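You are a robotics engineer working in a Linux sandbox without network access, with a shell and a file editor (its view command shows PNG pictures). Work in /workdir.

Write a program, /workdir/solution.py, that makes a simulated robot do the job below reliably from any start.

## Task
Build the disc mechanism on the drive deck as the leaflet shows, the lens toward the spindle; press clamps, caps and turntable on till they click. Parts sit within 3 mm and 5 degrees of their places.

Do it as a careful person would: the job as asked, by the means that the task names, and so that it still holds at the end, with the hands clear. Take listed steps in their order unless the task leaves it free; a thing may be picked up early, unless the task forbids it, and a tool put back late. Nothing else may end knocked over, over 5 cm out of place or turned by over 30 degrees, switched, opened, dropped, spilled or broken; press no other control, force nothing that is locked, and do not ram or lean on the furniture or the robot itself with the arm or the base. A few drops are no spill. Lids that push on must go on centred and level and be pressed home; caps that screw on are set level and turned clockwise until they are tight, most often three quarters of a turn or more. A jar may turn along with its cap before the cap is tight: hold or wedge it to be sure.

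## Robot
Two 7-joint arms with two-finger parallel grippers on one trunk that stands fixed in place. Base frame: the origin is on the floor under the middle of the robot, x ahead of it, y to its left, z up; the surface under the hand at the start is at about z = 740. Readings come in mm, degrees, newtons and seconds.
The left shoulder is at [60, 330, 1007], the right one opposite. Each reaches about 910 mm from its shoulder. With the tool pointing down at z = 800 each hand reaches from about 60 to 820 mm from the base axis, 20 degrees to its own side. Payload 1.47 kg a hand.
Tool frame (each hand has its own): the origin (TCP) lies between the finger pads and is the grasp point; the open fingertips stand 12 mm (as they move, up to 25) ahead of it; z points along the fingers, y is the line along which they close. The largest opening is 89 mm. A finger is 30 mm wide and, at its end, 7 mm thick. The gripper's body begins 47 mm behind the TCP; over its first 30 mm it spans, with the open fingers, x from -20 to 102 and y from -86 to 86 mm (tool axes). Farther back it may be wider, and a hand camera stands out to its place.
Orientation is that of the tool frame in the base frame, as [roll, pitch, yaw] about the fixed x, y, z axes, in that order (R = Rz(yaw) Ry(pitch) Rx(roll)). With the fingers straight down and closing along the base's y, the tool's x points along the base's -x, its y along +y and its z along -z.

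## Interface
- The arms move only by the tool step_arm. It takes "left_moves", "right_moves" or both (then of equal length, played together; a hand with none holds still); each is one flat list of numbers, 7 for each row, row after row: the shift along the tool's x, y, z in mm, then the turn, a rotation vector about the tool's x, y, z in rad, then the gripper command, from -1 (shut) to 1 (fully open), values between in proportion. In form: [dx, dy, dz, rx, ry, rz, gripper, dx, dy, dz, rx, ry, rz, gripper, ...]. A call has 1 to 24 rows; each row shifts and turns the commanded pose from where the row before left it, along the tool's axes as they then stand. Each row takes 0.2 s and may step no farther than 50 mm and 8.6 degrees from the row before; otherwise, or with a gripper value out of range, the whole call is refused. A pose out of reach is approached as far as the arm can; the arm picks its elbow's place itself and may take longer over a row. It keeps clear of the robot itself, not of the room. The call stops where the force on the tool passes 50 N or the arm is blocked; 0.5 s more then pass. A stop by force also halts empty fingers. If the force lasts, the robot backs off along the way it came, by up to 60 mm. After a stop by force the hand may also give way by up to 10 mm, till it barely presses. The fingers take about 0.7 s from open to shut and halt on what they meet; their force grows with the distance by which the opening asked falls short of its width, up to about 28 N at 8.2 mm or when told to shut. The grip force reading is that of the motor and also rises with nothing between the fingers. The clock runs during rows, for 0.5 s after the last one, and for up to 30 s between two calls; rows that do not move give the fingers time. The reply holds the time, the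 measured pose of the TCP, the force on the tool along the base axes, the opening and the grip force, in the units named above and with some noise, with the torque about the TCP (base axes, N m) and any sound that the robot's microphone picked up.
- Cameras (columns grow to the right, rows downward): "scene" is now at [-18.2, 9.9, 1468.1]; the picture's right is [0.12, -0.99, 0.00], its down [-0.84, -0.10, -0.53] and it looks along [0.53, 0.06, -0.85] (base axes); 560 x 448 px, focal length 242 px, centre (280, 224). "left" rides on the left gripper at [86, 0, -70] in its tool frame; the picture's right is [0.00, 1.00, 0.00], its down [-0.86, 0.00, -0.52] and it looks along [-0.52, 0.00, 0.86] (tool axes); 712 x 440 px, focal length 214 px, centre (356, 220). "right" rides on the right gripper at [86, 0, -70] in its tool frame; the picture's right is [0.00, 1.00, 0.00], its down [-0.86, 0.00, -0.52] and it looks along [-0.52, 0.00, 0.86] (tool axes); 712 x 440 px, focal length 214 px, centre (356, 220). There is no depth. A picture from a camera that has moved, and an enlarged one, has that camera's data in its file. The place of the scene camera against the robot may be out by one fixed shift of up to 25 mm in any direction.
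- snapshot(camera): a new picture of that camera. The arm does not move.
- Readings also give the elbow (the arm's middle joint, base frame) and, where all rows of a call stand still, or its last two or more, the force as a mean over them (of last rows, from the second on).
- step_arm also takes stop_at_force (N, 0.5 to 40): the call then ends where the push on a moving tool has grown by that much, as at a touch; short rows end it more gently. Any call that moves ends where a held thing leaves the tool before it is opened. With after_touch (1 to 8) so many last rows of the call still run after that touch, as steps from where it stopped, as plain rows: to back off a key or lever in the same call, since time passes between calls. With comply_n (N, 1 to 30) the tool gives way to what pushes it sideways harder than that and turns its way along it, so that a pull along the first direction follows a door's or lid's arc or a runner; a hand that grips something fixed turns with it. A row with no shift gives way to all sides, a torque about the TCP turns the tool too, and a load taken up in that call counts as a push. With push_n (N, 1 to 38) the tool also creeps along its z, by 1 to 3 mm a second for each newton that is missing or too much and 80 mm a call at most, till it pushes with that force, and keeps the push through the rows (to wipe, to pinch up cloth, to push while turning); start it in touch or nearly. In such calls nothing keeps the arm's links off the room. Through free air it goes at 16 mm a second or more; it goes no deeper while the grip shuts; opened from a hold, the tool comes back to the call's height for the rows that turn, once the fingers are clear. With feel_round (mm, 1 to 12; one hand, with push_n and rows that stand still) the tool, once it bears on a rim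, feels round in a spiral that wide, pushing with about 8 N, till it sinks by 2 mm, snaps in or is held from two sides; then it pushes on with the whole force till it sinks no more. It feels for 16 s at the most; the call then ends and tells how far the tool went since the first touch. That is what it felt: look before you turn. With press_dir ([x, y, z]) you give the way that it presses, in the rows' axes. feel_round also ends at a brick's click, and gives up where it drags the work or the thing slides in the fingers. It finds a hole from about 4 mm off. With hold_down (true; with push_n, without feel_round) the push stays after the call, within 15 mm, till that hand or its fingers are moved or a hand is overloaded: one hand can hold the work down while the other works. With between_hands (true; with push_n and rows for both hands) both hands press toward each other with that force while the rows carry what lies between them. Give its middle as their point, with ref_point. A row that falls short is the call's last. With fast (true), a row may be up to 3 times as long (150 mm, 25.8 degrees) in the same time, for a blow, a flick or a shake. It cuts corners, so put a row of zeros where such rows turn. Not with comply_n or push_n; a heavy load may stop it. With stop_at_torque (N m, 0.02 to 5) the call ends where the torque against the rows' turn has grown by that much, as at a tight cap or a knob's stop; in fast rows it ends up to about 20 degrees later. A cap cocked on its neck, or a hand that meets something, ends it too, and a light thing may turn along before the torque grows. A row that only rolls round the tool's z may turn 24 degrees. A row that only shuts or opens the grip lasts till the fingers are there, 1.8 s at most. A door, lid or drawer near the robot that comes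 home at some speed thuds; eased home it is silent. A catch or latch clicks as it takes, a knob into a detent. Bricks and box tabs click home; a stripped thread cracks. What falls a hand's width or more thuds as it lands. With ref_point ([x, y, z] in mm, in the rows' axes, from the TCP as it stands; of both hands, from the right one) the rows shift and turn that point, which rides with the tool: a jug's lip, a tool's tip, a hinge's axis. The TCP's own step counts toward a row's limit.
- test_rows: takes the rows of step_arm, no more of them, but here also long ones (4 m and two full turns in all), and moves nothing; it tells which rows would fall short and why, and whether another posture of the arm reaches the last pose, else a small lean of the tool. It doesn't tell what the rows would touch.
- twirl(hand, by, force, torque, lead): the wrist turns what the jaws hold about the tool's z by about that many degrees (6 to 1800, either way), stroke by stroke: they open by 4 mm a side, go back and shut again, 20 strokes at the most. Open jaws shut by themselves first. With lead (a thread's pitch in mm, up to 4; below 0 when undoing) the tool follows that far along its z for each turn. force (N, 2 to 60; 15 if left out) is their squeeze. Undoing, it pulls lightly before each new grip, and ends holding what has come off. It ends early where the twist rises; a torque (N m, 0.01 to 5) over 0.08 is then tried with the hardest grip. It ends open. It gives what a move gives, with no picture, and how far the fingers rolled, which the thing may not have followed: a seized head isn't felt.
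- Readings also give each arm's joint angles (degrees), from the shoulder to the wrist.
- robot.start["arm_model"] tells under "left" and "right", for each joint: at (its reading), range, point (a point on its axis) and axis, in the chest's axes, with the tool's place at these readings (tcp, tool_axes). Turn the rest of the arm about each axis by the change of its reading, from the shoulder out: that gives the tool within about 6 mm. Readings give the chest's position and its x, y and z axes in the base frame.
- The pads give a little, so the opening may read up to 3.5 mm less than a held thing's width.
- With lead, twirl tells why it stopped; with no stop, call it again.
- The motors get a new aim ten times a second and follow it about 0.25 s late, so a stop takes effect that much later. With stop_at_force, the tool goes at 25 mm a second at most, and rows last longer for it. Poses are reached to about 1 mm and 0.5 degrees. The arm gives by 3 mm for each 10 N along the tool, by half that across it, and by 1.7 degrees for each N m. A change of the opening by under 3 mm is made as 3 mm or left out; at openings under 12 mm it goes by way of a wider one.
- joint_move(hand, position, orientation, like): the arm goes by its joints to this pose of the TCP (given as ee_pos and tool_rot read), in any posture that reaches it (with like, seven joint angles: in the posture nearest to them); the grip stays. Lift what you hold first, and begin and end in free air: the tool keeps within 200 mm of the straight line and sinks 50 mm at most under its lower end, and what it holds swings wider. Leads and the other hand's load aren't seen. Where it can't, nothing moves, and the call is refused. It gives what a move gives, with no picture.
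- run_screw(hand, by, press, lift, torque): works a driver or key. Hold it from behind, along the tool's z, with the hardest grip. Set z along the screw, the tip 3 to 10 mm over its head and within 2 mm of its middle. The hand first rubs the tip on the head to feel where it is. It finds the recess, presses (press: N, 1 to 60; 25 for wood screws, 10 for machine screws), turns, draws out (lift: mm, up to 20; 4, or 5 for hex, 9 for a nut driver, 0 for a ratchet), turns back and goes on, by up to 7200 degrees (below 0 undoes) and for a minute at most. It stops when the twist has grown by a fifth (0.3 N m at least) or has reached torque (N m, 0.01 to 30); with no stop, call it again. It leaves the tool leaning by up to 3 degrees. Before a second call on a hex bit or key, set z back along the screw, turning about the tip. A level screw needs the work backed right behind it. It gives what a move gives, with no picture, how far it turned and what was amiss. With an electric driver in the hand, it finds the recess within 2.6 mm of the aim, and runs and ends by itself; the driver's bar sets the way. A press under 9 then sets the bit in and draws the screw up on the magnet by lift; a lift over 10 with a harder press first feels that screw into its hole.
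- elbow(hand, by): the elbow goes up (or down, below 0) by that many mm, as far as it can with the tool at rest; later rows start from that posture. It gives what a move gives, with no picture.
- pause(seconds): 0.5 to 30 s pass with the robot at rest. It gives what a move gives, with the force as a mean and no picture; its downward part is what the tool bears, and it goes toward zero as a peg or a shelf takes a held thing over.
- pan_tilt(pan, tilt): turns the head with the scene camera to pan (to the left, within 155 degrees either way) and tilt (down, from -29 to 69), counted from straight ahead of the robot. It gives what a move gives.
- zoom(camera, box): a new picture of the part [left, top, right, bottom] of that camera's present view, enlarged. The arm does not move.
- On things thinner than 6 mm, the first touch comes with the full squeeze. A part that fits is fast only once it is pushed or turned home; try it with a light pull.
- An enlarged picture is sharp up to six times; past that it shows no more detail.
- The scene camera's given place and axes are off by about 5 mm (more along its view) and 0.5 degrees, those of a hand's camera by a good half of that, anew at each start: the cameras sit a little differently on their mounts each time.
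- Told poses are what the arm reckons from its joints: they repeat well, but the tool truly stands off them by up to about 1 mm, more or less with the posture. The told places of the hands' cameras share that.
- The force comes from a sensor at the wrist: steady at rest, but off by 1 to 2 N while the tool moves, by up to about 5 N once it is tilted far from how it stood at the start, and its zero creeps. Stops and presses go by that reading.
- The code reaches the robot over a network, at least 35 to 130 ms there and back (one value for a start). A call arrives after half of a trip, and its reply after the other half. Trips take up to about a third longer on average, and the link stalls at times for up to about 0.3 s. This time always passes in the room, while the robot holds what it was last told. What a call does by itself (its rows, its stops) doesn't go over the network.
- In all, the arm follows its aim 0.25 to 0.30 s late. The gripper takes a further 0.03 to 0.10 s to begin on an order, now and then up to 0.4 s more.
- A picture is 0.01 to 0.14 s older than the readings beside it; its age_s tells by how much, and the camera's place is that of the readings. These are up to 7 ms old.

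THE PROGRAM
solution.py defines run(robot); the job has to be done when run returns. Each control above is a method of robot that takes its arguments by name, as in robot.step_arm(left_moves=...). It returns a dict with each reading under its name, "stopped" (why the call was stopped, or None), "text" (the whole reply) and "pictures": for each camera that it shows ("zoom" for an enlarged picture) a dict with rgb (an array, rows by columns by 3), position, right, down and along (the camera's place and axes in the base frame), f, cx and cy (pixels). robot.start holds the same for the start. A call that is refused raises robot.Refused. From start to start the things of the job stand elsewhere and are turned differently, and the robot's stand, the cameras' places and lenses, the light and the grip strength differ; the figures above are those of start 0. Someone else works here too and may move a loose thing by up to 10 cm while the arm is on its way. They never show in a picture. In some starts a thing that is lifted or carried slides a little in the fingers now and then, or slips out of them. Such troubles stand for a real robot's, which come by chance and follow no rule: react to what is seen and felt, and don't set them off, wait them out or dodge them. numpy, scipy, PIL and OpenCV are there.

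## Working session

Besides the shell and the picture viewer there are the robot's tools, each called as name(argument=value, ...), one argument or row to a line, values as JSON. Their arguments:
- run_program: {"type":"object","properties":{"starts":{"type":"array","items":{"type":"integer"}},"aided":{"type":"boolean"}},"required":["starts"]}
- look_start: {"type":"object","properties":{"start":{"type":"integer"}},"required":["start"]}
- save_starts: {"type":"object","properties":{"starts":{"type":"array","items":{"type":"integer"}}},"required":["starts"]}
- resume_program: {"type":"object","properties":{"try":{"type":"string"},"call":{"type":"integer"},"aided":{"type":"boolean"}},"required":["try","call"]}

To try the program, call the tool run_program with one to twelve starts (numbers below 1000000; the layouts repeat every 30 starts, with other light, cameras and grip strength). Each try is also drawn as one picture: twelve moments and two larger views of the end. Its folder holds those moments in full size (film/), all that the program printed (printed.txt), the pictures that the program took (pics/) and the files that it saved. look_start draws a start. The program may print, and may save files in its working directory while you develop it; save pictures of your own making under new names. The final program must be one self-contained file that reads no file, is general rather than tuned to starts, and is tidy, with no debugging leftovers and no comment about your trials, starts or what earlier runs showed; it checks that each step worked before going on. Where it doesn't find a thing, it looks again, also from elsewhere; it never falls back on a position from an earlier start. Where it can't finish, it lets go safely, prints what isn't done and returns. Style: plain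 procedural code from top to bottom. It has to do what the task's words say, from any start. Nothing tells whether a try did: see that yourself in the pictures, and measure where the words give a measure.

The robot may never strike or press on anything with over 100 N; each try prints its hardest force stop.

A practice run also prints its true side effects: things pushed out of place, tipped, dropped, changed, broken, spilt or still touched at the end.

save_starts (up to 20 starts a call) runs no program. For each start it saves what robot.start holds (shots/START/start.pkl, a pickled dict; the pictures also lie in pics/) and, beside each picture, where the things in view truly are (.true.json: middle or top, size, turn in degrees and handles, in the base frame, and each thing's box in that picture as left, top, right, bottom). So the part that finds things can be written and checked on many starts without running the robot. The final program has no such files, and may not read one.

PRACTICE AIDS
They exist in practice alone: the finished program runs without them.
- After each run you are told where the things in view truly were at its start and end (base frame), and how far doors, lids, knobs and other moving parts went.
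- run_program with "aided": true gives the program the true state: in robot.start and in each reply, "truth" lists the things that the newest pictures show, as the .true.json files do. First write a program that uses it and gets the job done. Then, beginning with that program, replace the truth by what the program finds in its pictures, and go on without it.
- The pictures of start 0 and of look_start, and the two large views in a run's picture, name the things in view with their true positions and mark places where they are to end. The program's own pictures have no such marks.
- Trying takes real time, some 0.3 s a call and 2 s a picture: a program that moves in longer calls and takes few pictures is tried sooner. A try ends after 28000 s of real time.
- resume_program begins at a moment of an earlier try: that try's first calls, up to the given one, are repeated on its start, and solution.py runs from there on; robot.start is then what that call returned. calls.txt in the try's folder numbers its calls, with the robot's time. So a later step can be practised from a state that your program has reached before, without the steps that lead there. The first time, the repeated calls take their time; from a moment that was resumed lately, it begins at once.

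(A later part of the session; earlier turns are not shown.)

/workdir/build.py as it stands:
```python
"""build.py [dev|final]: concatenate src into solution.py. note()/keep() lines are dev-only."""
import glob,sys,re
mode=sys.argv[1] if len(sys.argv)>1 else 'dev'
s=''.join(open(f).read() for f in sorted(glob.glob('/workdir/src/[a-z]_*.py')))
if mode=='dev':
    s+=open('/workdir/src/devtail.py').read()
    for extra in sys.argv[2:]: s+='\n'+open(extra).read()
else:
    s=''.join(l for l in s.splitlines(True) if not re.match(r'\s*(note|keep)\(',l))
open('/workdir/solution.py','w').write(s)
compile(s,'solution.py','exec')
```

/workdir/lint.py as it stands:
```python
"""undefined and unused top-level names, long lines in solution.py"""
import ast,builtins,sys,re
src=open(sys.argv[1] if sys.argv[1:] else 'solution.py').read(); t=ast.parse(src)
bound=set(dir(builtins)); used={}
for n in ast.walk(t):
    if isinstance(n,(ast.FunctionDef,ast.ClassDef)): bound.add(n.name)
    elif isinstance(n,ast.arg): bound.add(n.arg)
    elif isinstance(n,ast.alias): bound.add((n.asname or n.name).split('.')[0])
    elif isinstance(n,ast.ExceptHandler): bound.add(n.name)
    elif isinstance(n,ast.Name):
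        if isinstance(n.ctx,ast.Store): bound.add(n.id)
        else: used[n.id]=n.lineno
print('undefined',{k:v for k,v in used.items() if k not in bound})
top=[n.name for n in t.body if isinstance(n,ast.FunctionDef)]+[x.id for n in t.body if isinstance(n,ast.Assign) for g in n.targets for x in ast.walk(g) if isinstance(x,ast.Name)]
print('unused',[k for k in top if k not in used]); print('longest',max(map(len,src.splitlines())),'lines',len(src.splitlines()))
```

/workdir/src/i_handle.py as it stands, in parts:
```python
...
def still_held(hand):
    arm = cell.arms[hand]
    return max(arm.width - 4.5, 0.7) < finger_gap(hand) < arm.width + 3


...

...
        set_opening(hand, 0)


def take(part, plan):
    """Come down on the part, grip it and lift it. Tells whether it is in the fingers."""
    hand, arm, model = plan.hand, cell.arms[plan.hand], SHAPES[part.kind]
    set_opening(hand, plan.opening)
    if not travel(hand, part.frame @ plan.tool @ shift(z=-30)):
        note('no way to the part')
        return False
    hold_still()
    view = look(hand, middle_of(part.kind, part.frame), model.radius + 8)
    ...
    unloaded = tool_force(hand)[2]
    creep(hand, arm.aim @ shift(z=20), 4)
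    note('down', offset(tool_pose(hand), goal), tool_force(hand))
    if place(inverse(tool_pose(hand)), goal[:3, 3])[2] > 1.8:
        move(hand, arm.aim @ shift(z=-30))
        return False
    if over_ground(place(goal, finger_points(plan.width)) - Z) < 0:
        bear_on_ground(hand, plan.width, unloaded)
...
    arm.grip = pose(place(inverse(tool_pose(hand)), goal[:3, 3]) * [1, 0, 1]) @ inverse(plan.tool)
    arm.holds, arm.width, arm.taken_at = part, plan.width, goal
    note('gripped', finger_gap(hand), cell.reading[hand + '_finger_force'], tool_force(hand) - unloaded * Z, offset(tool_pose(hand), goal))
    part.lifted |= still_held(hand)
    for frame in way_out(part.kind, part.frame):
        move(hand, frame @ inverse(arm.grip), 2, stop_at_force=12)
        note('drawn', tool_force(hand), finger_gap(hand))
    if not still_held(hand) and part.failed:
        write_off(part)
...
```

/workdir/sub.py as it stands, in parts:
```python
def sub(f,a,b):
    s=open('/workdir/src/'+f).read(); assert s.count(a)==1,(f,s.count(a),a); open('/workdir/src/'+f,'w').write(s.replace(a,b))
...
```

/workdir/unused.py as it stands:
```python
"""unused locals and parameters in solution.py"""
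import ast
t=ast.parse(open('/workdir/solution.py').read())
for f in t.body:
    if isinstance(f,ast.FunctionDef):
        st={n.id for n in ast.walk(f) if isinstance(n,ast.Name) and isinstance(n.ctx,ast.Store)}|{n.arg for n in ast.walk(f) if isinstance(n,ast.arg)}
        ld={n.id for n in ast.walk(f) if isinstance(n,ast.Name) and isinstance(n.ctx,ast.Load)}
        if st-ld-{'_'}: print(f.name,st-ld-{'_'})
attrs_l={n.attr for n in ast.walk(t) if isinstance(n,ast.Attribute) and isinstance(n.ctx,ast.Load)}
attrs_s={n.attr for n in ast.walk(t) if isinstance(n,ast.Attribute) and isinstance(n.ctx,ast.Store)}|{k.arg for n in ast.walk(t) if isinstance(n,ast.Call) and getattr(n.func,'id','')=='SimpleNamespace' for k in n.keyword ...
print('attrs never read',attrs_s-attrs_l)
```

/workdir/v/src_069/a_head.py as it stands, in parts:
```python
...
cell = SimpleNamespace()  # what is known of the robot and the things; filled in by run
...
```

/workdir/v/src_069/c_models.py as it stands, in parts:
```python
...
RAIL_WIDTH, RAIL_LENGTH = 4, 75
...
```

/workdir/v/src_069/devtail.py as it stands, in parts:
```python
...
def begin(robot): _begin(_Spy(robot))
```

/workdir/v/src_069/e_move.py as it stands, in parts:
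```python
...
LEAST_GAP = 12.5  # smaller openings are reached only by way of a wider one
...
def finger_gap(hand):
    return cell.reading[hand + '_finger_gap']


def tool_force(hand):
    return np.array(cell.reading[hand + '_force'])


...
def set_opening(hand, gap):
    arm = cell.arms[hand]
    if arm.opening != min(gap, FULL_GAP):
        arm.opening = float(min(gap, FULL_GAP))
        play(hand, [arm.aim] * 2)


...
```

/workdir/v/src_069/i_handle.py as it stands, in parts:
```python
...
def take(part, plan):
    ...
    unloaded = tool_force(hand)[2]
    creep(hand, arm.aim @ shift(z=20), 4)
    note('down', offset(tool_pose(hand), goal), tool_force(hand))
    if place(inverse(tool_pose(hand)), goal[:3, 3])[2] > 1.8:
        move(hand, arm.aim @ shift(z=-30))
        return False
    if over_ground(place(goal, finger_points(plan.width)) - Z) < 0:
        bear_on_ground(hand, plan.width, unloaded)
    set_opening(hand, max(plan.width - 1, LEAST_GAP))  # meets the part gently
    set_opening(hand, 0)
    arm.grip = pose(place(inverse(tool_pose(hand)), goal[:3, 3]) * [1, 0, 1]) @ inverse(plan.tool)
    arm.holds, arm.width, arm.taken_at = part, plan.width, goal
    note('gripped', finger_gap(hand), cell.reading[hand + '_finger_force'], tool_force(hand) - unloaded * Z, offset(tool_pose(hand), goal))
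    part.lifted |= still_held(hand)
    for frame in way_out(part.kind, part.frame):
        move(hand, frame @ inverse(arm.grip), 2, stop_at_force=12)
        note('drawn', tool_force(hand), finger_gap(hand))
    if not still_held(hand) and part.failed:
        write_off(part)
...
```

resume_program(
  try="070_start201",
  call=240,
)

```text
start 201: the program ran to its end; ended at 339 s after 0 calls; force stops 1, the hardest at 56 N; side effects: drive mat is still touched; picture: runs/073_start201/film.png
truly, at the start (base frame, mm): drive deck middle [521.0, -37.0, 777.0], turned -99.0 degrees; silver spindle motor middle [374.0, -412.0, 756.0], turned 91.0 degrees; gold gear motor middle [489.0, -426.0, 755.0], turned -43.0 degrees; gold gear motor middle [344.0, -141.0, 759.0], turned 40.0 degrees; large cream gear middle [397.0, 230.0, 755.0], turned 148.0 degrees; white gear middle [518.0, 227.0, 755.0], turned 102.0 degrees; orange gear middle [585.0, 282.0, 755.0], turned -85.0 degrees; small blue gear middle [453.0, 343.0, 755.0], turned 44.0 degrees; steel guide rail middle [422.0, -165.0, 750.0], turned 175.0 degrees; steel guide rail middle [540.0, -307.0, 750.0], turned -117.0 degrees; laser pickup middle [439.0, -316.0, 757.0], turned -89.0 degrees; red gear cap middle [573.0, 180.0, 754.0], turned -56.0 degrees; red gear cap middle [407.0, 293.0, 754.0], turned 145.0 degrees; green rail clamp middle [322.0, -372.0, 752.0], turned -132.0 degrees; green rail clamp middle [322.0, -296.0, 752.0], turned 82.0 degrees; black turntable middle [333.0, 44.0, 751.0], turned 3.0 degrees
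truly, at the end (base frame, mm): drive deck middle [521.0, -37.0, 777.0], turned -99.0 degrees; silver spindle motor middle [511.0, -37.0, 780.0], turned -131.0 degrees; gold gear motor middle [545.0, -129.0, 779.0], turned -72.0 degrees; gold gear motor middle [490.0, 57.0, 779.0], turned 32.0 degrees; large cream gear middle [397.0, 230.0, 755.0], turned 148.0 degrees; white gear middle [518.0, 227.0, 755.0], turned 102.0 degrees; orange gear middle [585.0, 282.0, 755.0], turned -85.0 degrees; small blue gear middle [453.0, 343.0, 755.0], turned 44.0 degrees; steel guide rail middle [416.0, -233.0, 750.0], turned 175.0 degrees; steel guide rail middle [541.0, -307.0, 750.0], turned -117.0 degrees; laser pickup middle [439.0, -316.0, 757.0], turned -89.0 degrees; red gear cap middle [573.0, 180.0, 754.0], turned -56.0 degrees; red gear cap middle [407.0, 293.0, 754.0], turned 145.0 degrees; green rail clamp middle [322.0, -372.0, 752.0], turned -112.0 degrees; green rail clamp middle [322.0, -296.0, 752.0], turned 62.0 degrees; black turntable middle [333.0, 44.0, 751.0], turned 3.0 degrees
['left_ee_pos: [172.6, 329.7, 1168.8]', 'left_force: [-0.3, -0.3, 0.2]', 'left_mean force: [-0.2, -0.28, 0.1]', 'left_finger_gap: 28.4', 'left_finger_force: 0.1', 'right_ee_pos: [426.4, -163.6, 772.5]', 'right_force: [-1.0, -0.9, 3.3]', 'right_mean force: [-2.33, -3.38, 20.93]', 'right_finger_gap: 0.0', 'right_finger_force: 23.1', 'stops so far: 1, the hardest at 56 N', 'stopped in row 1 (right hand): the force on the tool passed its limit at 56 N (the readings are from after the stop); the commanded pose is now the measured one'] stopped in row 1 (right hand): the force on the tool passed its limit at 56 N (the readings are from after the stop); the commanded pose is now the measured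 one
```

```bash
cd /workdir && cp v/final_069.py solution.py; grep -n "\.opening" src/*.py | cut -c1-170; grep -n -A6 "def tip_ahead" src/*.py
```

```text
src/e_move.py:81:        rows += [*relative[:3, 3], *rotation_vector(relative[:3, :3]), 2 * arm.opening / FULL_GAP - 1]
src/e_move.py:122:    if arm.opening != min(gap, FULL_GAP):
src/e_move.py:123:        arm.opening = float(min(gap, FULL_GAP))
src/g_find.py:301:        fingers = finger_points(cell.arms[hand].opening)
src/i_handle.py:46:    move(hand, arm.aim @ shift(z=max(0, tip_ahead(width) - tip_ahead(arm.opening))))
src/i_handle.py:56:    set_opening(hand, plan.opening)
src/i_handle.py:91:    let_go(hand, plan.opening, -goal[:3, 2])
src/i_handle.py:259:    note('plan', hand, plan.cost, plan.opening, plan.home is not None, part.frame @ plan.tool)
src/c_models.py:124:def tip_ahead(gap):
src/c_models.py-125-    """How far the fingertips stand ahead of the TCP at this opening."""
src/c_models.py-126-    return 24.75 - 53 + np.sqrt(53 ** 2 - ((gap - 19) / 2) ** 2)
src/c_models.py-127-
src/c_models.py-128-
src/c_models.py-129-def finger_solids(gap):
src/c_models.py-130-    tip, solids = tip_ahead(gap), []
```

```bash
cd /workdir && python3 - <<'EOF'
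from sub import sub
s=open('src/i_handle.py').read()
if 'def close_on' not in s:
    sub('i_handle.py','''    set_opening(hand, max(plan.width - 1, LEAST_GAP))  # meets the part gently
    set_opening(hand, 0)
''','''    close_on(hand, plan.width)
''')
    sub('i_handle.py','''def take(part, plan):''','''def close_on(hand, width):
    """Meet the part gently, then squeeze it. Empty fingers stay apart: shutting drives their tips into the ground."""
    for short in (1, 8):
        set_opening(hand, max(width - short, LEAST_GAP))
    if finger_gap(hand) > width - 4.5:
        set_opening(hand, 0)


def take(part, plan):''')
EOF
diff src/i_handle.py v/src_069/i_handle.py
cat > x_close.py <<'EOF'
def run(robot):
    begin(robot); cell.arms['right'].opening = finger_gap('right'); cell.arms['right'].width = RAIL_LENGTH
    print(finger_gap('right'), tool_force('right'))
    close_on('right', RAIL_LENGTH)
    print(finger_gap('right'), tool_force('right'), still_held('right'))
EOF
python3 build.py dev x_close.py
```

```text
53,60d52
< def close_on(hand, width):
<     """Meet the part gently, then squeeze it. Empty fingers stay apart: shutting drives their tips into the ground."""
<     for short in (1, 8):
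<         set_opening(hand, max(width - short, LEAST_GAP))
<     if finger_gap(hand) > width - 4.5:
<         set_opening(hand, 0)
< 
< 
86c78,79
<     close_on(hand, plan.width)
---
>     set_opening(hand, max(plan.width - 1, LEAST_GAP))  # meets the part gently
>     set_opening(hand, 0)
```

resume_program(
  try="070_start201",
  call=238,
)

```text
start 201: the program ran to its end; ended at 338 s after 2 calls; force stops 0; side effects: drive mat is still touched; picture: runs/074_start201/film.png
truly, at the start (base frame, mm): drive deck middle [521.0, -37.0, 777.0], turned -99.0 degrees; silver spindle motor middle [374.0, -412.0, 756.0], turned 91.0 degrees; gold gear motor middle [489.0, -426.0, 755.0], turned -43.0 degrees; gold gear motor middle [344.0, -141.0, 759.0], turned 40.0 degrees; large cream gear middle [397.0, 230.0, 755.0], turned 148.0 degrees; white gear middle [518.0, 227.0, 755.0], turned 102.0 degrees; orange gear middle [585.0, 282.0, 755.0], turned -85.0 degrees; small blue gear middle [453.0, 343.0, 755.0], turned 44.0 degrees; steel guide rail middle [422.0, -165.0, 750.0], turned 175.0 degrees; steel guide rail middle [540.0, -307.0, 750.0], turned -117.0 degrees; laser pickup middle [439.0, -316.0, 757.0], turned -89.0 degrees; red gear cap middle [573.0, 180.0, 754.0], turned -56.0 degrees; red gear cap middle [407.0, 293.0, 754.0], turned 145.0 degrees; green rail clamp middle [322.0, -372.0, 752.0], turned -132.0 degrees; green rail clamp middle [322.0, -296.0, 752.0], turned 82.0 degrees; black turntable middle [333.0, 44.0, 751.0], turned 3.0 degrees
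truly, at the end (base frame, mm): drive deck middle [521.0, -37.0, 777.0], turned -99.0 degrees; silver spindle motor middle [511.0, -37.0, 780.0], turned -131.0 degrees; gold gear motor middle [545.0, -129.0, 779.0], turned -72.0 degrees; gold gear motor middle [490.0, 57.0, 779.0], turned 32.0 degrees; large cream gear middle [397.0, 230.0, 755.0], turned 148.0 degrees; white gear middle [518.0, 227.0, 755.0], turned 102.0 degrees; orange gear middle [585.0, 282.0, 755.0], turned -85.0 degrees; small blue gear middle [453.0, 343.0, 755.0], turned 44.0 degrees; steel guide rail middle [416.0, -233.0, 750.0], turned 175.0 degrees; steel guide rail middle [541.0, -307.0, 750.0], turned -117.0 degrees; laser pickup middle [439.0, -316.0, 757.0], turned -89.0 degrees; red gear cap middle [573.0, 180.0, 754.0], turned -56.0 degrees; red gear cap middle [407.0, 293.0, 754.0], turned 145.0 degrees; green rail clamp middle [322.0, -372.0, 752.0], turned -98.0 degrees; green rail clamp middle [322.0, -296.0, 752.0], turned 49.0 degrees; black turntable middle [333.0, 44.0, 751.0], turned 3.0 degrees
87.2 [-0.2 -0.8  2. ]
65.2 [-0.4 -1.3  2.6] False
```

```bash
cd /workdir && python3 build.py final && python3 lint.py; python3 unused.py; rm -rf v/src_075; cp -r src v/src_075; cp solution.py v/final_075.py; diff v/final_069.py v/final_075.py | wc -l
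```

```text
undefined {}
unused ['run']
longest 120 lines 2213
attrs never read {None}
14
```

```bash
cd /workdir; cmp solution.py v/final_075.py && echo same
```

```text
same
```

run_program(
  starts=[240,241,242,243,244,245,246,247,248,249],
)

```text
start 240: the program ran to its end; ended at 911 s after 756 calls; force stops 0; side effects: none; picture: runs/075_start240/film.png
truly, at the start (base frame, mm): drive deck middle [452.0, -7.0, 777.0], turned -176.0 degrees; silver spindle motor middle [332.0, -168.0, 760.0], turned 139.0 degrees; gold gear motor middle [425.0, -299.0, 759.0], turned -1.0 degrees; gold gear motor middle [495.0, -317.0, 759.0], turned -176.0 degrees; large cream gear middle [499.0, 245.0, 755.0], turned -89.0 degrees; white gear middle [354.0, 262.0, 755.0], turned -66.0 degrees; orange gear middle [502.0, 432.0, 755.0], turned 30.0 degrees; small blue gear middle [508.0, 321.0, 755.0], turned -22.0 degrees; steel guide rail middle [461.0, -164.0, 750.0], turned 29.0 degrees; steel guide rail middle [595.0, -158.0, 750.0], turned -55.0 degrees; laser pickup middle [320.0, -266.0, 757.0], turned -180.0 degrees; red gear cap middle [420.0, 493.0, 746.0], turned 26.0 degrees; red gear cap middle [436.0, 237.0, 754.0], turned 11.0 degrees; green rail clamp middle [514.0, -233.0, 752.0], turned 129.0 degrees; green rail clamp middle [491.0, -281.0, 752.0], turned 117.0 degrees; black turntable middle [290.0, 327.0, 752.0], turned 64.0 degrees
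truly, at the end (base frame, mm): drive deck middle [453.0, -7.0, 777.0], turned -176.0 degrees; silver spindle motor middle [450.0, 2.0, 780.0], turned 116.0 degrees; gold gear motor middle [537.0, 44.0, 779.0], turned 22.0 degrees; gold gear motor middle [369.0, -52.0, 779.0], turned -156.0 degrees; large cream gear middle [525.0, -9.0, 791.0], turned -114.0 degrees; white gear middle [393.0, -50.0, 791.0], turned -62.0 degrees; orange gear middle [518.0, 35.0, 791.0], turned 35.0 degrees; small blue gear middle [493.0, -35.0, 791.0], turned 12.0 degrees; steel guide rail middle [389.0, -22.0, 780.0], turned 4.0 degrees; steel guide rail middle [387.0, 18.0, 780.0], turned 4.0 degrees; laser pickup middle [388.0, -1.0, 783.0], turned -176.0 degrees; red gear cap middle [525.0, -9.0, 806.0], turned -45.0 degrees; red gear cap middle [394.0, -50.0, 805.0], turned -30.0 degrees; green rail clamp middle [354.0, -5.0, 789.0], turned 5.0 degrees; green rail clamp middle [422.0, 0.0, 789.0], turned 4.0 degrees; black turntable middle [450.0, 2.0, 791.0], turned -38.0 degrees
The mechanism is built.

start 241: the program ran to its end; ended at 1014 s after 813 calls; force stops 0; side effects: none; picture: runs/075_start241/film.png
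truly, at the start (base frame, mm): drive deck middle [535.0, 37.0, 777.0], turned -11.0 degrees; silver spindle motor middle [459.0, -156.0, 760.0], turned 27.0 degrees; gold gear motor middle [695.0, -318.0, 759.0], turned -9.0 degrees; gold gear motor middle [577.0, -191.0, 759.0], turned 148.0 degrees; large cream gear middle [397.0, 427.0, 747.0], turned -155.0 degrees; white gear middle [435.0, 226.0, 755.0], turned -36.0 degrees; orange gear middle [355.0, 291.0, 755.0], turned 111.0 degrees; small blue gear middle [480.0, 455.0, 747.0], turned 159.0 degrees; steel guide rail middle [638.0, -385.0, 747.0], turned -99.0 degrees; steel guide rail middle [755.0, -226.0, 750.0], turned 28.0 degrees; laser pickup middle [522.0, -265.0, 757.0], turned 43.0 degrees; red gear cap middle [368.0, 233.0, 754.0], turned 154.0 degrees; red gear cap middle [543.0, 191.0, 754.0], turned -21.0 degrees; green rail clamp middle [541.0, -345.0, 752.0], turned -36.0 degrees; green rail clamp middle [620.0, -132.0, 752.0], turned 148.0 degrees; black turntable middle [594.0, 338.0, 755.0], turned 2.0 degrees
truly, at the end (base frame, mm): drive deck middle [535.0, 37.0, 777.0], turned -11.0 degrees; silver spindle motor middle [536.0, 27.0, 780.0], turned -13.0 degrees; gold gear motor middle [628.0, 59.0, 779.0], turned -51.0 degrees; gold gear motor middle [440.0, 10.0, 779.0], turned 152.0 degrees; large cream gear middle [466.0, 57.0, 791.0], turned 152.0 degrees; white gear middle [603.0, 63.0, 791.0], turned -48.0 degrees; orange gear middle [461.0, 13.0, 791.0], turned 116.0 degrees; small blue gear middle [504.0, 74.0, 791.0], turned 163.0 degrees; steel guide rail middle [592.0, -4.0, 780.0], turned 169.0 degrees; steel guide rail middle [600.0, 35.0, 780.0], turned 169.0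 degrees; laser pickup middle [597.0, 16.0, 783.0], turned -11.0 degrees; red gear cap middle [603.0, 63.0, 805.0], turned 143.0 degrees; red gear cap middle [466.0, 57.0, 805.0], turned -47.0 degrees; green rail clamp middle [563.0, 22.0, 789.0], turned -11.0 degrees; green rail clamp middle [630.0, 9.0, 789.0], turned 170.0 degrees; black turntable middle [536.0, 27.0, 791.0], turned -21.0 degrees
The mechanism is built.

start 242: the program ran to its end; ended at 1060 s after 812 calls; force stops 0; side effects: none; picture: runs/075_start242/film.png
truly, at the start (base frame, mm): drive deck middle [577.0, 49.0, 777.0], turned 100.0 degrees; silver spindle motor middle [501.0, -205.0, 760.0], turned -129.0 degrees; gold gear motor middle [489.0, -380.0, 755.0], turned 143.0 degrees; gold gear motor middle [453.0, -254.0, 759.0], turned 21.0 degrees; large cream gear middle [463.0, 199.0, 755.0], turned 155.0 degrees; white gear middle [312.0, 36.0, 753.0], turned -161.0 degrees; orange gear middle [338.0, 370.0, 755.0], turned -142.0 degrees; small blue gear middle [311.0, 265.0, 755.0], turned -152.0 degrees; steel guide rail middle [526.0, -140.0, 750.0], turned 46.0 degrees; steel guide rail middle [655.0, -258.0, 750.0], turned 78.0 degrees; laser pickup middle [406.0, -189.0, 757.0], turned -70.0 degrees; red gear cap middle [502.0, 373.0, 754.0], turned -144.0 degrees; red gear cap middle [322.0, 184.0, 754.0], turned 156.0 degrees; green rail clamp middle [431.0, -326.0, 752.0], turned -98.0 degrees; green rail clamp middle [572.0, -295.0, 752.0], turned -6.0 degrees; black turntable middle [431.0, 397.0, 753.0], turned 51.0 degrees
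truly, at the end (base frame, mm): drive deck middle [578.0, 49.0, 777.0], turned 100.0 degrees; silver spindle motor middle [587.0, 52.0, 780.0], turned -35.0 degrees; gold gear motor middle [525.0, 128.0, 779.0], turned -94.0 degrees; gold gear motor middle [638.0, -30.0, 779.0], turned 31.0 degrees; large cream gear middle [583.0, -24.0, 791.0], turned 121.0 degrees; white gear middle [530.0, 103.0, 791.0], turned -136.0 degrees; orange gear middle [626.0, -12.0, 791.0], turned 138.0 degrees; small blue gear middle [554.0, 6.0, 791.0], turned -172.0 degrees; steel guide rail middle [557.0, 110.0, 780.0], turned 100.0 degrees; steel guide rail middle [596.0, 117.0, 780.0], turned 100.0 degrees; laser pickup middle [577.0, 114.0, 783.0], turned 100.0 degrees; red gear cap middle [529.0, 103.0, 805.0], turned -165.0 degrees; red gear cap middle [583.0, -23.0, 805.0], turned 151.0 degrees; green rail clamp middle [582.0, 80.0, 789.0], turned -80.0 degrees; green rail clamp middle [571.0, 147.0, 789.0], turned 100.0 degrees; black turntable middle [587.0, 52.0, 791.0], turned -97.0 degrees
The mechanism is built.

start 243: the program ran to its end; ended at 988 s after 799 calls; force stops 0; side effects: none; picture: runs/075_start243/film.png
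truly, at the start (base frame, mm): drive deck middle [490.0, 187.0, 777.0], turned 5.0 degrees; silver spindle motor middle [483.0, -6.0, 760.0], turned -140.0 degrees; gold gear motor middle [558.0, 31.0, 759.0], turned 17.0 degrees; gold gear motor middle [382.0, -197.0, 755.0], turned -37.0 degrees; large cream gear middle [288.0, 554.0, 747.0], turned -53.0 degrees; white gear middle [468.0, 447.0, 755.0], turned -165.0 degrees; orange gear middle [346.0, 453.0, 755.0], turned -165.0 degrees; small blue gear middle [400.0, 481.0, 755.0], turned 80.0 degrees; steel guide rail middle [540.0, -239.0, 750.0], turned -18.0 degrees; steel guide rail middle [600.0, 1.0, 750.0], turned 98.0 degrees; laser pickup middle [459.0, 41.0, 757.0], turned -76.0 degrees; red gear cap middle [413.0, 424.0, 754.0], turned 161.0 degrees; red gear cap middle [281.0, 281.0, 746.0], turned 141.0 degrees; green rail clamp middle [427.0, -128.0, 752.0], turned 176.0 degrees; green rail clamp middle [406.0, 2.0, 752.0], turned 20.0 degrees; black turntable middle [391.0, 374.0, 755.0], turned 41.0 degrees
truly, at the end (base frame, mm): drive deck middle [490.0, 186.0, 777.0], turned 5.0 degrees; silver spindle motor middle [493.0, 176.0, 780.0], turned -119.0 degrees; gold gear motor middle [406.0, 134.0, 779.0], turned 51.0 degrees; gold gear motor middle [574.0, 232.0, 779.0], turned 76.0 degrees; large cream gear middle [418.0, 187.0, 791.0], turned -129.0 degrees; white gear middle [549.0, 230.0, 791.0], turned 170.0 degrees; orange gear middle [425.0, 143.0, 791.0], turned -176.0 degrees; small blue gear middle [450.0, 214.0, 791.0], turned 84.0 degrees; steel guide rail middle [553.0, 202.0, 780.0], turned 5.0 degrees; steel guide rail middle [557.0, 162.0, 780.0], turned -175.0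 degrees; laser pickup middle [556.0, 182.0, 783.0], turned 5.0 degrees; red gear cap middle [418.0, 187.0, 805.0], turned 122.0 degrees; red gear cap middle [549.0, 230.0, 805.0], turned -175.0 degrees; green rail clamp middle [589.0, 185.0, 789.0], turned -175.0 degrees; green rail clamp middle [521.0, 179.0, 789.0], turned -175.0 degrees; black turntable middle [493.0, 176.0, 791.0], turned 14.0 degrees
The spindle motor slipped out of the fingers; looking for it.
The mechanism is built.

start 244: the program ran to its end; ended at 1034 s after 801 calls; force stops 0; side effects: none; picture: runs/075_start244/film.png
truly, at the start (base frame, mm): drive deck middle [482.0, 95.0, 777.0], turned -3.0 degrees; silver spindle motor middle [422.0, -274.0, 760.0], turned 3.0 degrees; gold gear motor middle [363.0, -299.0, 759.0], turned -176.0 degrees; gold gear motor middle [534.0, -303.0, 759.0], turned -171.0 degrees; large cream gear middle [486.0, 242.0, 755.0], turned 152.0 degrees; white gear middle [389.0, 349.0, 755.0], turned -77.0 degrees; orange gear middle [391.0, 423.0, 755.0], turned 113.0 degrees; small blue gear middle [472.0, 419.0, 755.0], turned -77.0 degrees; steel guide rail middle [497.0, -34.0, 750.0], turned -161.0 degrees; steel guide rail middle [562.0, -40.0, 750.0], turned 162.0 degrees; laser pickup middle [419.0, -37.0, 757.0], turned -145.0 degrees; red gear cap middle [517.0, 434.0, 754.0], turned 2.0 degrees; red gear cap middle [312.0, 371.0, 754.0], turned 49.0 degrees; green rail clamp middle [430.0, -185.0, 752.0], turned -168.0 degrees; green rail clamp middle [475.0, -283.0, 752.0], turned 24.0 degrees; black turntable middle [318.0, 332.0, 755.0], turned 106.0 degrees
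truly, at the end (base frame, mm): drive deck middle [482.0, 95.0, 777.0], turned -3.0 degrees; silver spindle motor middle [484.0, 85.0, 780.0], turned -14.0 degrees; gold gear motor middle [392.0, 54.0, 779.0], turned -163.0 degrees; gold gear motor middle [571.0, 128.0, 779.0], turned 157.0 degrees; large cream gear middle [411.0, 105.0, 791.0], turned 134.0 degrees; white gear middle [546.0, 130.0, 791.0], turned -93.0 degrees; orange gear middle [412.0, 61.0, 791.0], turned 111.0 degrees; small blue gear middle [446.0, 127.0, 791.0], turned -64.0 degrees; steel guide rail middle [545.0, 62.0, 780.0], turned 177.0 degrees; steel guide rail middle [546.0, 102.0, 780.0], turned 177.0 degrees; laser pickup middle [546.0, 82.0, 783.0], turned -3.0 degrees; red gear cap middle [546.0, 130.0, 805.0], turned -31.0 degrees; red gear cap middle [411.0, 105.0, 805.0], turned 1.0 degrees; green rail clamp middle [512.0, 83.0, 789.0], turned 177.0 degrees; green rail clamp middle [580.0, 80.0, 789.0], turned -3.0 degrees; black turntable middle [484.0, 85.0, 791.0], turned 89.0 degrees
The mechanism is built.

start 245: the program ran to its end; ended at 1082 s after 834 calls; force stops 0; side effects: none; picture: runs/075_start245/film.png
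truly, at the start (base frame, mm): drive deck middle [611.0, -72.0, 777.0], turned -94.0 degrees; silver spindle motor middle [494.0, -454.0, 756.0], turned 176.0 degrees; gold gear motor middle [434.0, -362.0, 759.0], turned 103.0 degrees; gold gear motor middle [595.0, -403.0, 759.0], turned 132.0 degrees; large cream gear middle [560.0, 194.0, 755.0], turned -68.0 degrees; white gear middle [489.0, 305.0, 755.0], turned 88.0 degrees; orange gear middle [481.0, -147.0, 755.0], turned -172.0 degrees; small blue gear middle [692.0, 269.0, 755.0], turned -169.0 degrees; steel guide rail middle [541.0, -444.0, 750.0], turned 86.0 degrees; steel guide rail middle [668.0, -382.0, 750.0], turned -128.0 degrees; laser pickup middle [450.0, -302.0, 757.0], turned 151.0 degrees; red gear cap middle [607.0, 120.0, 754.0], turned -45.0 degrees; red gear cap middle [585.0, 281.0, 754.0], turned 171.0 degrees; green rail clamp middle [571.0, -255.0, 752.0], turned 0.0 degrees; green rail clamp middle [389.0, -280.0, 744.0], turned -173.0 degrees; black turntable middle [571.0, 380.0, 747.0], turned 12.0 degrees
truly, at the end (base frame, mm): drive deck middle [609.0, -73.0, 777.0], turned -95.0 degrees; silver spindle motor middle [599.0, -74.0, 780.0], turned -23.0 degrees; gold gear motor middle [639.0, -163.0, 779.0], turned 142.0 degrees; gold gear motor middle [573.0, 19.0, 779.0], turned -128.0 degrees; large cream gear middle [623.0, -2.0, 791.0], turned -89.0 degrees; white gear middle [641.0, -138.0, 791.0], turned 68.0 degrees; orange gear middle [578.0, -1.0, 791.0], turned 153.0 degrees; small blue gear middle [644.0, -38.0, 791.0], turned 141.0 degrees; steel guide rail middle [574.0, -134.0, 780.0], turned 84.0 degrees; steel guide rail middle [613.0, -137.0, 780.0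], turned -96.0 degrees; laser pickup middle [594.0, -135.0, 783.0], turned -95.0 degrees; red gear cap middle [641.0, -138.0, 805.0], turned -65.0 degrees; red gear cap middle [623.0, -2.0, 805.0], turned 134.0 degrees; green rail clamp middle [590.0, -169.0, 789.0], turned -95.0 degrees; green rail clamp middle [597.0, -102.0, 789.0], turned -95.0 degrees; black turntable middle [599.0, -74.0, 791.0], turned -67.0 degrees
The mechanism is built.

start 246: the program ran to its end; ended at 1045 s after 808 calls; force stops 0; side effects: none; picture: runs/075_start246/film.png
truly, at the start (base frame, mm): drive deck middle [476.0, 24.0, 777.0], turned -3.0 degrees; silver spindle motor middle [340.0, -153.0, 760.0], turned 37.0 degrees; gold gear motor middle [291.0, -262.0, 759.0], turned 48.0 degrees; gold gear motor middle [320.0, -12.0, 759.0], turned 79.0 degrees; large cream gear middle [465.0, 426.0, 755.0], turned 179.0 degrees; white gear middle [300.0, 359.0, 755.0], turned -36.0 degrees; orange gear middle [493.0, 245.0, 755.0], turned -138.0 degrees; small blue gear middle [315.0, 434.0, 755.0], turned -134.0 degrees; steel guide rail middle [473.0, -194.0, 750.0], turned 92.0 degrees; steel guide rail middle [535.0, -280.0, 750.0], turned 34.0 degrees; laser pickup middle [421.0, -301.0, 757.0], turned 173.0 degrees; red gear cap middle [338.0, 478.0, 746.0], turned 84.0 degrees; red gear cap middle [333.0, 247.0, 754.0], turned 12.0 degrees; green rail clamp middle [271.0, -133.0, 752.0], turned -175.0 degrees; green rail clamp middle [407.0, -233.0, 752.0], turned -174.0 degrees; black turntable middle [274.0, -30.0, 755.0], turned 72.0 degrees
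truly, at the end (base frame, mm): drive deck middle [477.0, 24.0, 777.0], turned -3.0 degrees; silver spindle motor middle [478.0, 13.0, 780.0], turned 95.0 degrees; gold gear motor middle [386.0, -16.0, 779.0], turned 121.0 degrees; gold gear motor middle [566.0, 56.0, 779.0], turned 105.0 degrees; large cream gear middle [405.0, 35.0, 791.0], turned 126.0 degrees; white gear middle [541.0, 58.0, 791.0], turned -69.0 degrees; orange gear middle [406.0, -10.0, 791.0], turned -111.0 degrees; small blue gear middle [441.0, 57.0, 791.0], turned -124.0 degrees; steel guide rail middle [539.0, -10.0, 780.0], turned -3.0 degrees; steel guide rail middle [542.0, 30.0, 780.0], turned 177.0 degrees; laser pickup middle [540.0, 10.0, 783.0], turned -3.0 degrees; red gear cap middle [541.0, 58.0, 805.0], turned 26.0 degrees; red gear cap middle [405.0, 35.0, 805.0], turned -7.0 degrees; green rail clamp middle [506.0, 12.0, 789.0], turned -3.0 degrees; green rail clamp middle [574.0, 8.0, 789.0], turned -3.0 degrees; black turntable middle [478.0, 13.0, 791.0], turned 113.0 degrees
The mechanism is built.

start 247: the program ran to its end; ended at 1096 s after 843 calls; force stops 0; side effects: none; picture: runs/075_start247/film.png
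truly, at the start (base frame, mm): drive deck middle [526.0, 37.0, 777.0], turned 96.0 degrees; silver spindle motor middle [390.0, -243.0, 760.0], turned 45.0 degrees; gold gear motor middle [508.0, -320.0, 759.0], turned -170.0 degrees; gold gear motor middle [471.0, -169.0, 759.0], turned -163.0 degrees; large cream gear middle [392.0, 436.0, 753.0], turned -31.0 degrees; white gear middle [503.0, 268.0, 755.0], turned 90.0 degrees; orange gear middle [396.0, 300.0, 755.0], turned -51.0 degrees; small blue gear middle [321.0, 110.0, 752.0], turned -21.0 degrees; steel guide rail middle [381.0, -81.0, 750.0], turned 121.0 degrees; steel guide rail middle [644.0, -285.0, 750.0], turned 96.0 degrees; laser pickup middle [422.0, -340.0, 756.0], turned -71.0 degrees; red gear cap middle [560.0, 368.0, 754.0], turned -123.0 degrees; red gear cap middle [447.0, 273.0, 754.0], turned -180.0 degrees; green rail clamp middle [561.0, -242.0, 752.0], turned -39.0 degrees; green rail clamp middle [364.0, -137.0, 752.0], turned -28.0 degrees; black turntable middle [322.0, 351.0, 755.0], turned 167.0 degrees
truly, at the end (base frame, mm): drive deck middle [526.0, 37.0, 777.0], turned 96.0 degrees; silver spindle motor middle [535.0, 40.0, 780.0], turned 126.0 degrees; gold gear motor middle [480.0, 119.0, 779.0], turned -104.0 degrees; gold gear motor middle [580.0, -46.0, 779.0], turned -172.0 degrees; large cream gear middle [526.0, -36.0, 791.0], turned -115.0 degrees; white gear middle [482.0, 95.0, 791.0], turned 39.0 degrees; orange gear middle [571.0, -28.0, 791.0], turned -121.0 degrees; small blue gear middle [499.0, -5.0, 791.0], turned 71.0 degrees; steel guide rail middle [509.0, 99.0, 780.0], turned 96.0 degrees; steel guide rail middle [549.0, 104.0, 780.0],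 turned 96.0 degrees; laser pickup middle [529.0, 101.0, 783.0], turned 96.0 degrees; red gear cap middle [482.0, 94.0, 805.0], turned -146.0 degrees; red gear cap middle [527.0, -36.0, 805.0], turned 157.0 degrees; green rail clamp middle [526.0, 135.0, 789.0], turned -84.0 degrees; green rail clamp middle [533.0, 68.0, 789.0], turned -84.0 degrees; black turntable middle [535.0, 40.0, 791.0], turned 98.0 degrees
The pickup slipped out of the fingers; looking for it.
The mechanism is built.

start 248: the program ran to its end; ended at 135 s after 66 calls; force stops 0; side effects: none; picture: runs/075_start248/film.png
truly, at the start (base frame, mm): drive deck middle [436.0, 138.0, 777.0], turned 85.0 degrees; silver spindle motor middle [289.0, -298.0, 760.0], turned 7.0 degrees; gold gear motor middle [256.0, 60.0, 755.0], turned 48.0 degrees; gold gear motor middle [264.0, -253.0, 759.0], turned 164.0 degrees; large cream gear middle [365.0, 393.0, 755.0], turned 83.0 degrees; white gear middle [466.0, 410.0, 755.0], turned 59.0 degrees; orange gear middle [337.0, 336.0, 755.0], turned 84.0 degrees; small blue gear middle [504.0, 333.0, 755.0], turned 69.0 degrees; steel guide rail middle [330.0, -150.0, 750.0], turned 9.0 degrees; steel guide rail middle [520.0, -312.0, 750.0], turned -68.0 degrees; laser pickup middle [422.0, -286.0, 757.0], turned -38.0 degrees; red gear cap middle [247.0, 235.0, 746.0], turned -52.0 degrees; red gear cap middle [539.0, 413.0, 754.0], turned -142.0 degrees; green rail clamp middle [265.0, -104.0, 752.0], turned -5.0 degrees; green rail clamp middle [332.0, -18.0, 752.0], turned 95.0 degrees; black turntable middle [295.0, 444.0, 755.0], turned -55.0 degrees
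truly, at the end (base frame, mm): drive deck middle [436.0, 138.0, 777.0], turned 85.0 degrees; silver spindle motor middle [289.0, -298.0, 760.0], turned 7.0 degrees; gold gear motor middle [256.0, 60.0, 755.0], turned 48.0 degrees; gold gear motor middle [264.0, -253.0, 759.0], turned 164.0 degrees; large cream gear middle [365.0, 393.0, 755.0], turned 83.0 degrees; white gear middle [466.0, 410.0, 755.0], turned 59.0 degrees; orange gear middle [337.0, 336.0, 755.0], turned 84.0 degrees; small blue gear middle [504.0, 333.0, 755.0], turned 69.0 degrees; steel guide rail middle [330.0, -150.0, 750.0], turned 9.0 degrees; steel guide rail middle [520.0, -312.0, 750.0], turned -68.0 degrees; laser pickup middle [422.0, -286.0, 757.0], turned -38.0 degrees; red gear cap middle [247.0, 235.0, 746.0], turned -52.0 degrees; red gear cap middle [539.0, 413.0, 754.0], turned -142.0 degrees; green rail clamp middle [265.0, -104.0, 752.0], turned -5.0 degrees; green rail clamp middle [332.0, -18.0, 752.0], turned 95.0 degrees; black turntable middle [295.0, 444.0, 755.0], turned -55.0 degrees
Not fitted: gear motor, gear motor, spindle motor, rail, rail, clamp, clamp, pickup, cream gear, orange gear, white gear, blue gear, cap, cap, turntable

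start 249: the program ran to its end; ended at 914 s after 736 calls; force stops 0; side effects: none; picture: runs/075_start249/film.png
truly, at the start (base frame, mm): drive deck middle [512.0, 1.0, 777.0], turned 1.0 degrees; silver spindle motor middle [430.0, -283.0, 760.0], turned 28.0 degrees; gold gear motor middle [408.0, -372.0, 759.0], turned 81.0 degrees; gold gear motor middle [287.0, -333.0, 759.0], turned -18.0 degrees; large cream gear middle [552.0, 149.0, 755.0], turned -99.0 degrees; white gear middle [399.0, 278.0, 755.0], turned -93.0 degrees; orange gear middle [553.0, 371.0, 747.0], turned 95.0 degrees; small blue gear middle [464.0, 192.0, 755.0], turned 77.0 degrees; steel guide rail middle [312.0, -112.0, 750.0], turned -35.0 degrees; steel guide rail middle [533.0, -287.0, 750.0], turned -96.0 degrees; laser pickup middle [471.0, -407.0, 757.0], turned -59.0 degrees; red gear cap middle [599.0, 306.0, 754.0], turned -114.0 degrees; red gear cap middle [434.0, 331.0, 754.0], turned 74.0 degrees; green rail clamp middle [472.0, -248.0, 752.0], turned 67.0 degrees; green rail clamp middle [336.0, -187.0, 752.0], turned 107.0 degrees; black turntable middle [598.0, 257.0, 755.0], turned -15.0 degrees
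truly, at the end (base frame, mm): drive deck middle [512.0, 1.0, 777.0], turned 1.0 degrees; silver spindle motor middle [514.0, -9.0, 780.0], turned 35.0 degrees; gold gear motor middle [598.0, 40.0, 779.0], turned 51.0 degrees; gold gear motor middle [425.0, -46.0, 779.0], turned 87.0 degrees; large cream gear middle [440.0, 6.0, 791.0], turned -99.0 degrees; white gear middle [573.0, 40.0, 791.0], turned -91.0 degrees; orange gear middle [444.0, -38.0, 791.0], turned 112.0 degrees; small blue gear middle [473.0, 31.0, 791.0], turned 122.0 degrees; steel guide rail middle [576.0, 12.0, 780.0], turned 1.0 degrees; steel guide rail middle [577.0, -28.0, 780.0], turned 1.0 degrees; laser pickup middle [577.0, -8.0, 783.0], turned 1.0 degrees; red gear cap middle [573.0, 40.0, 805.0], turned -143.0 degrees; red gear cap middle [440.0, 6.0, 805.0], turned 29.0 degrees; green rail clamp middle [610.0, -7.0, 789.0], turned 1.0 degrees; green rail clamp middle [542.0, -9.0, 789.0], turned 1.0 degrees; black turntable middle [514.0, -9.0, 791.0], turned -13.0 degrees
The mechanism is built.
```

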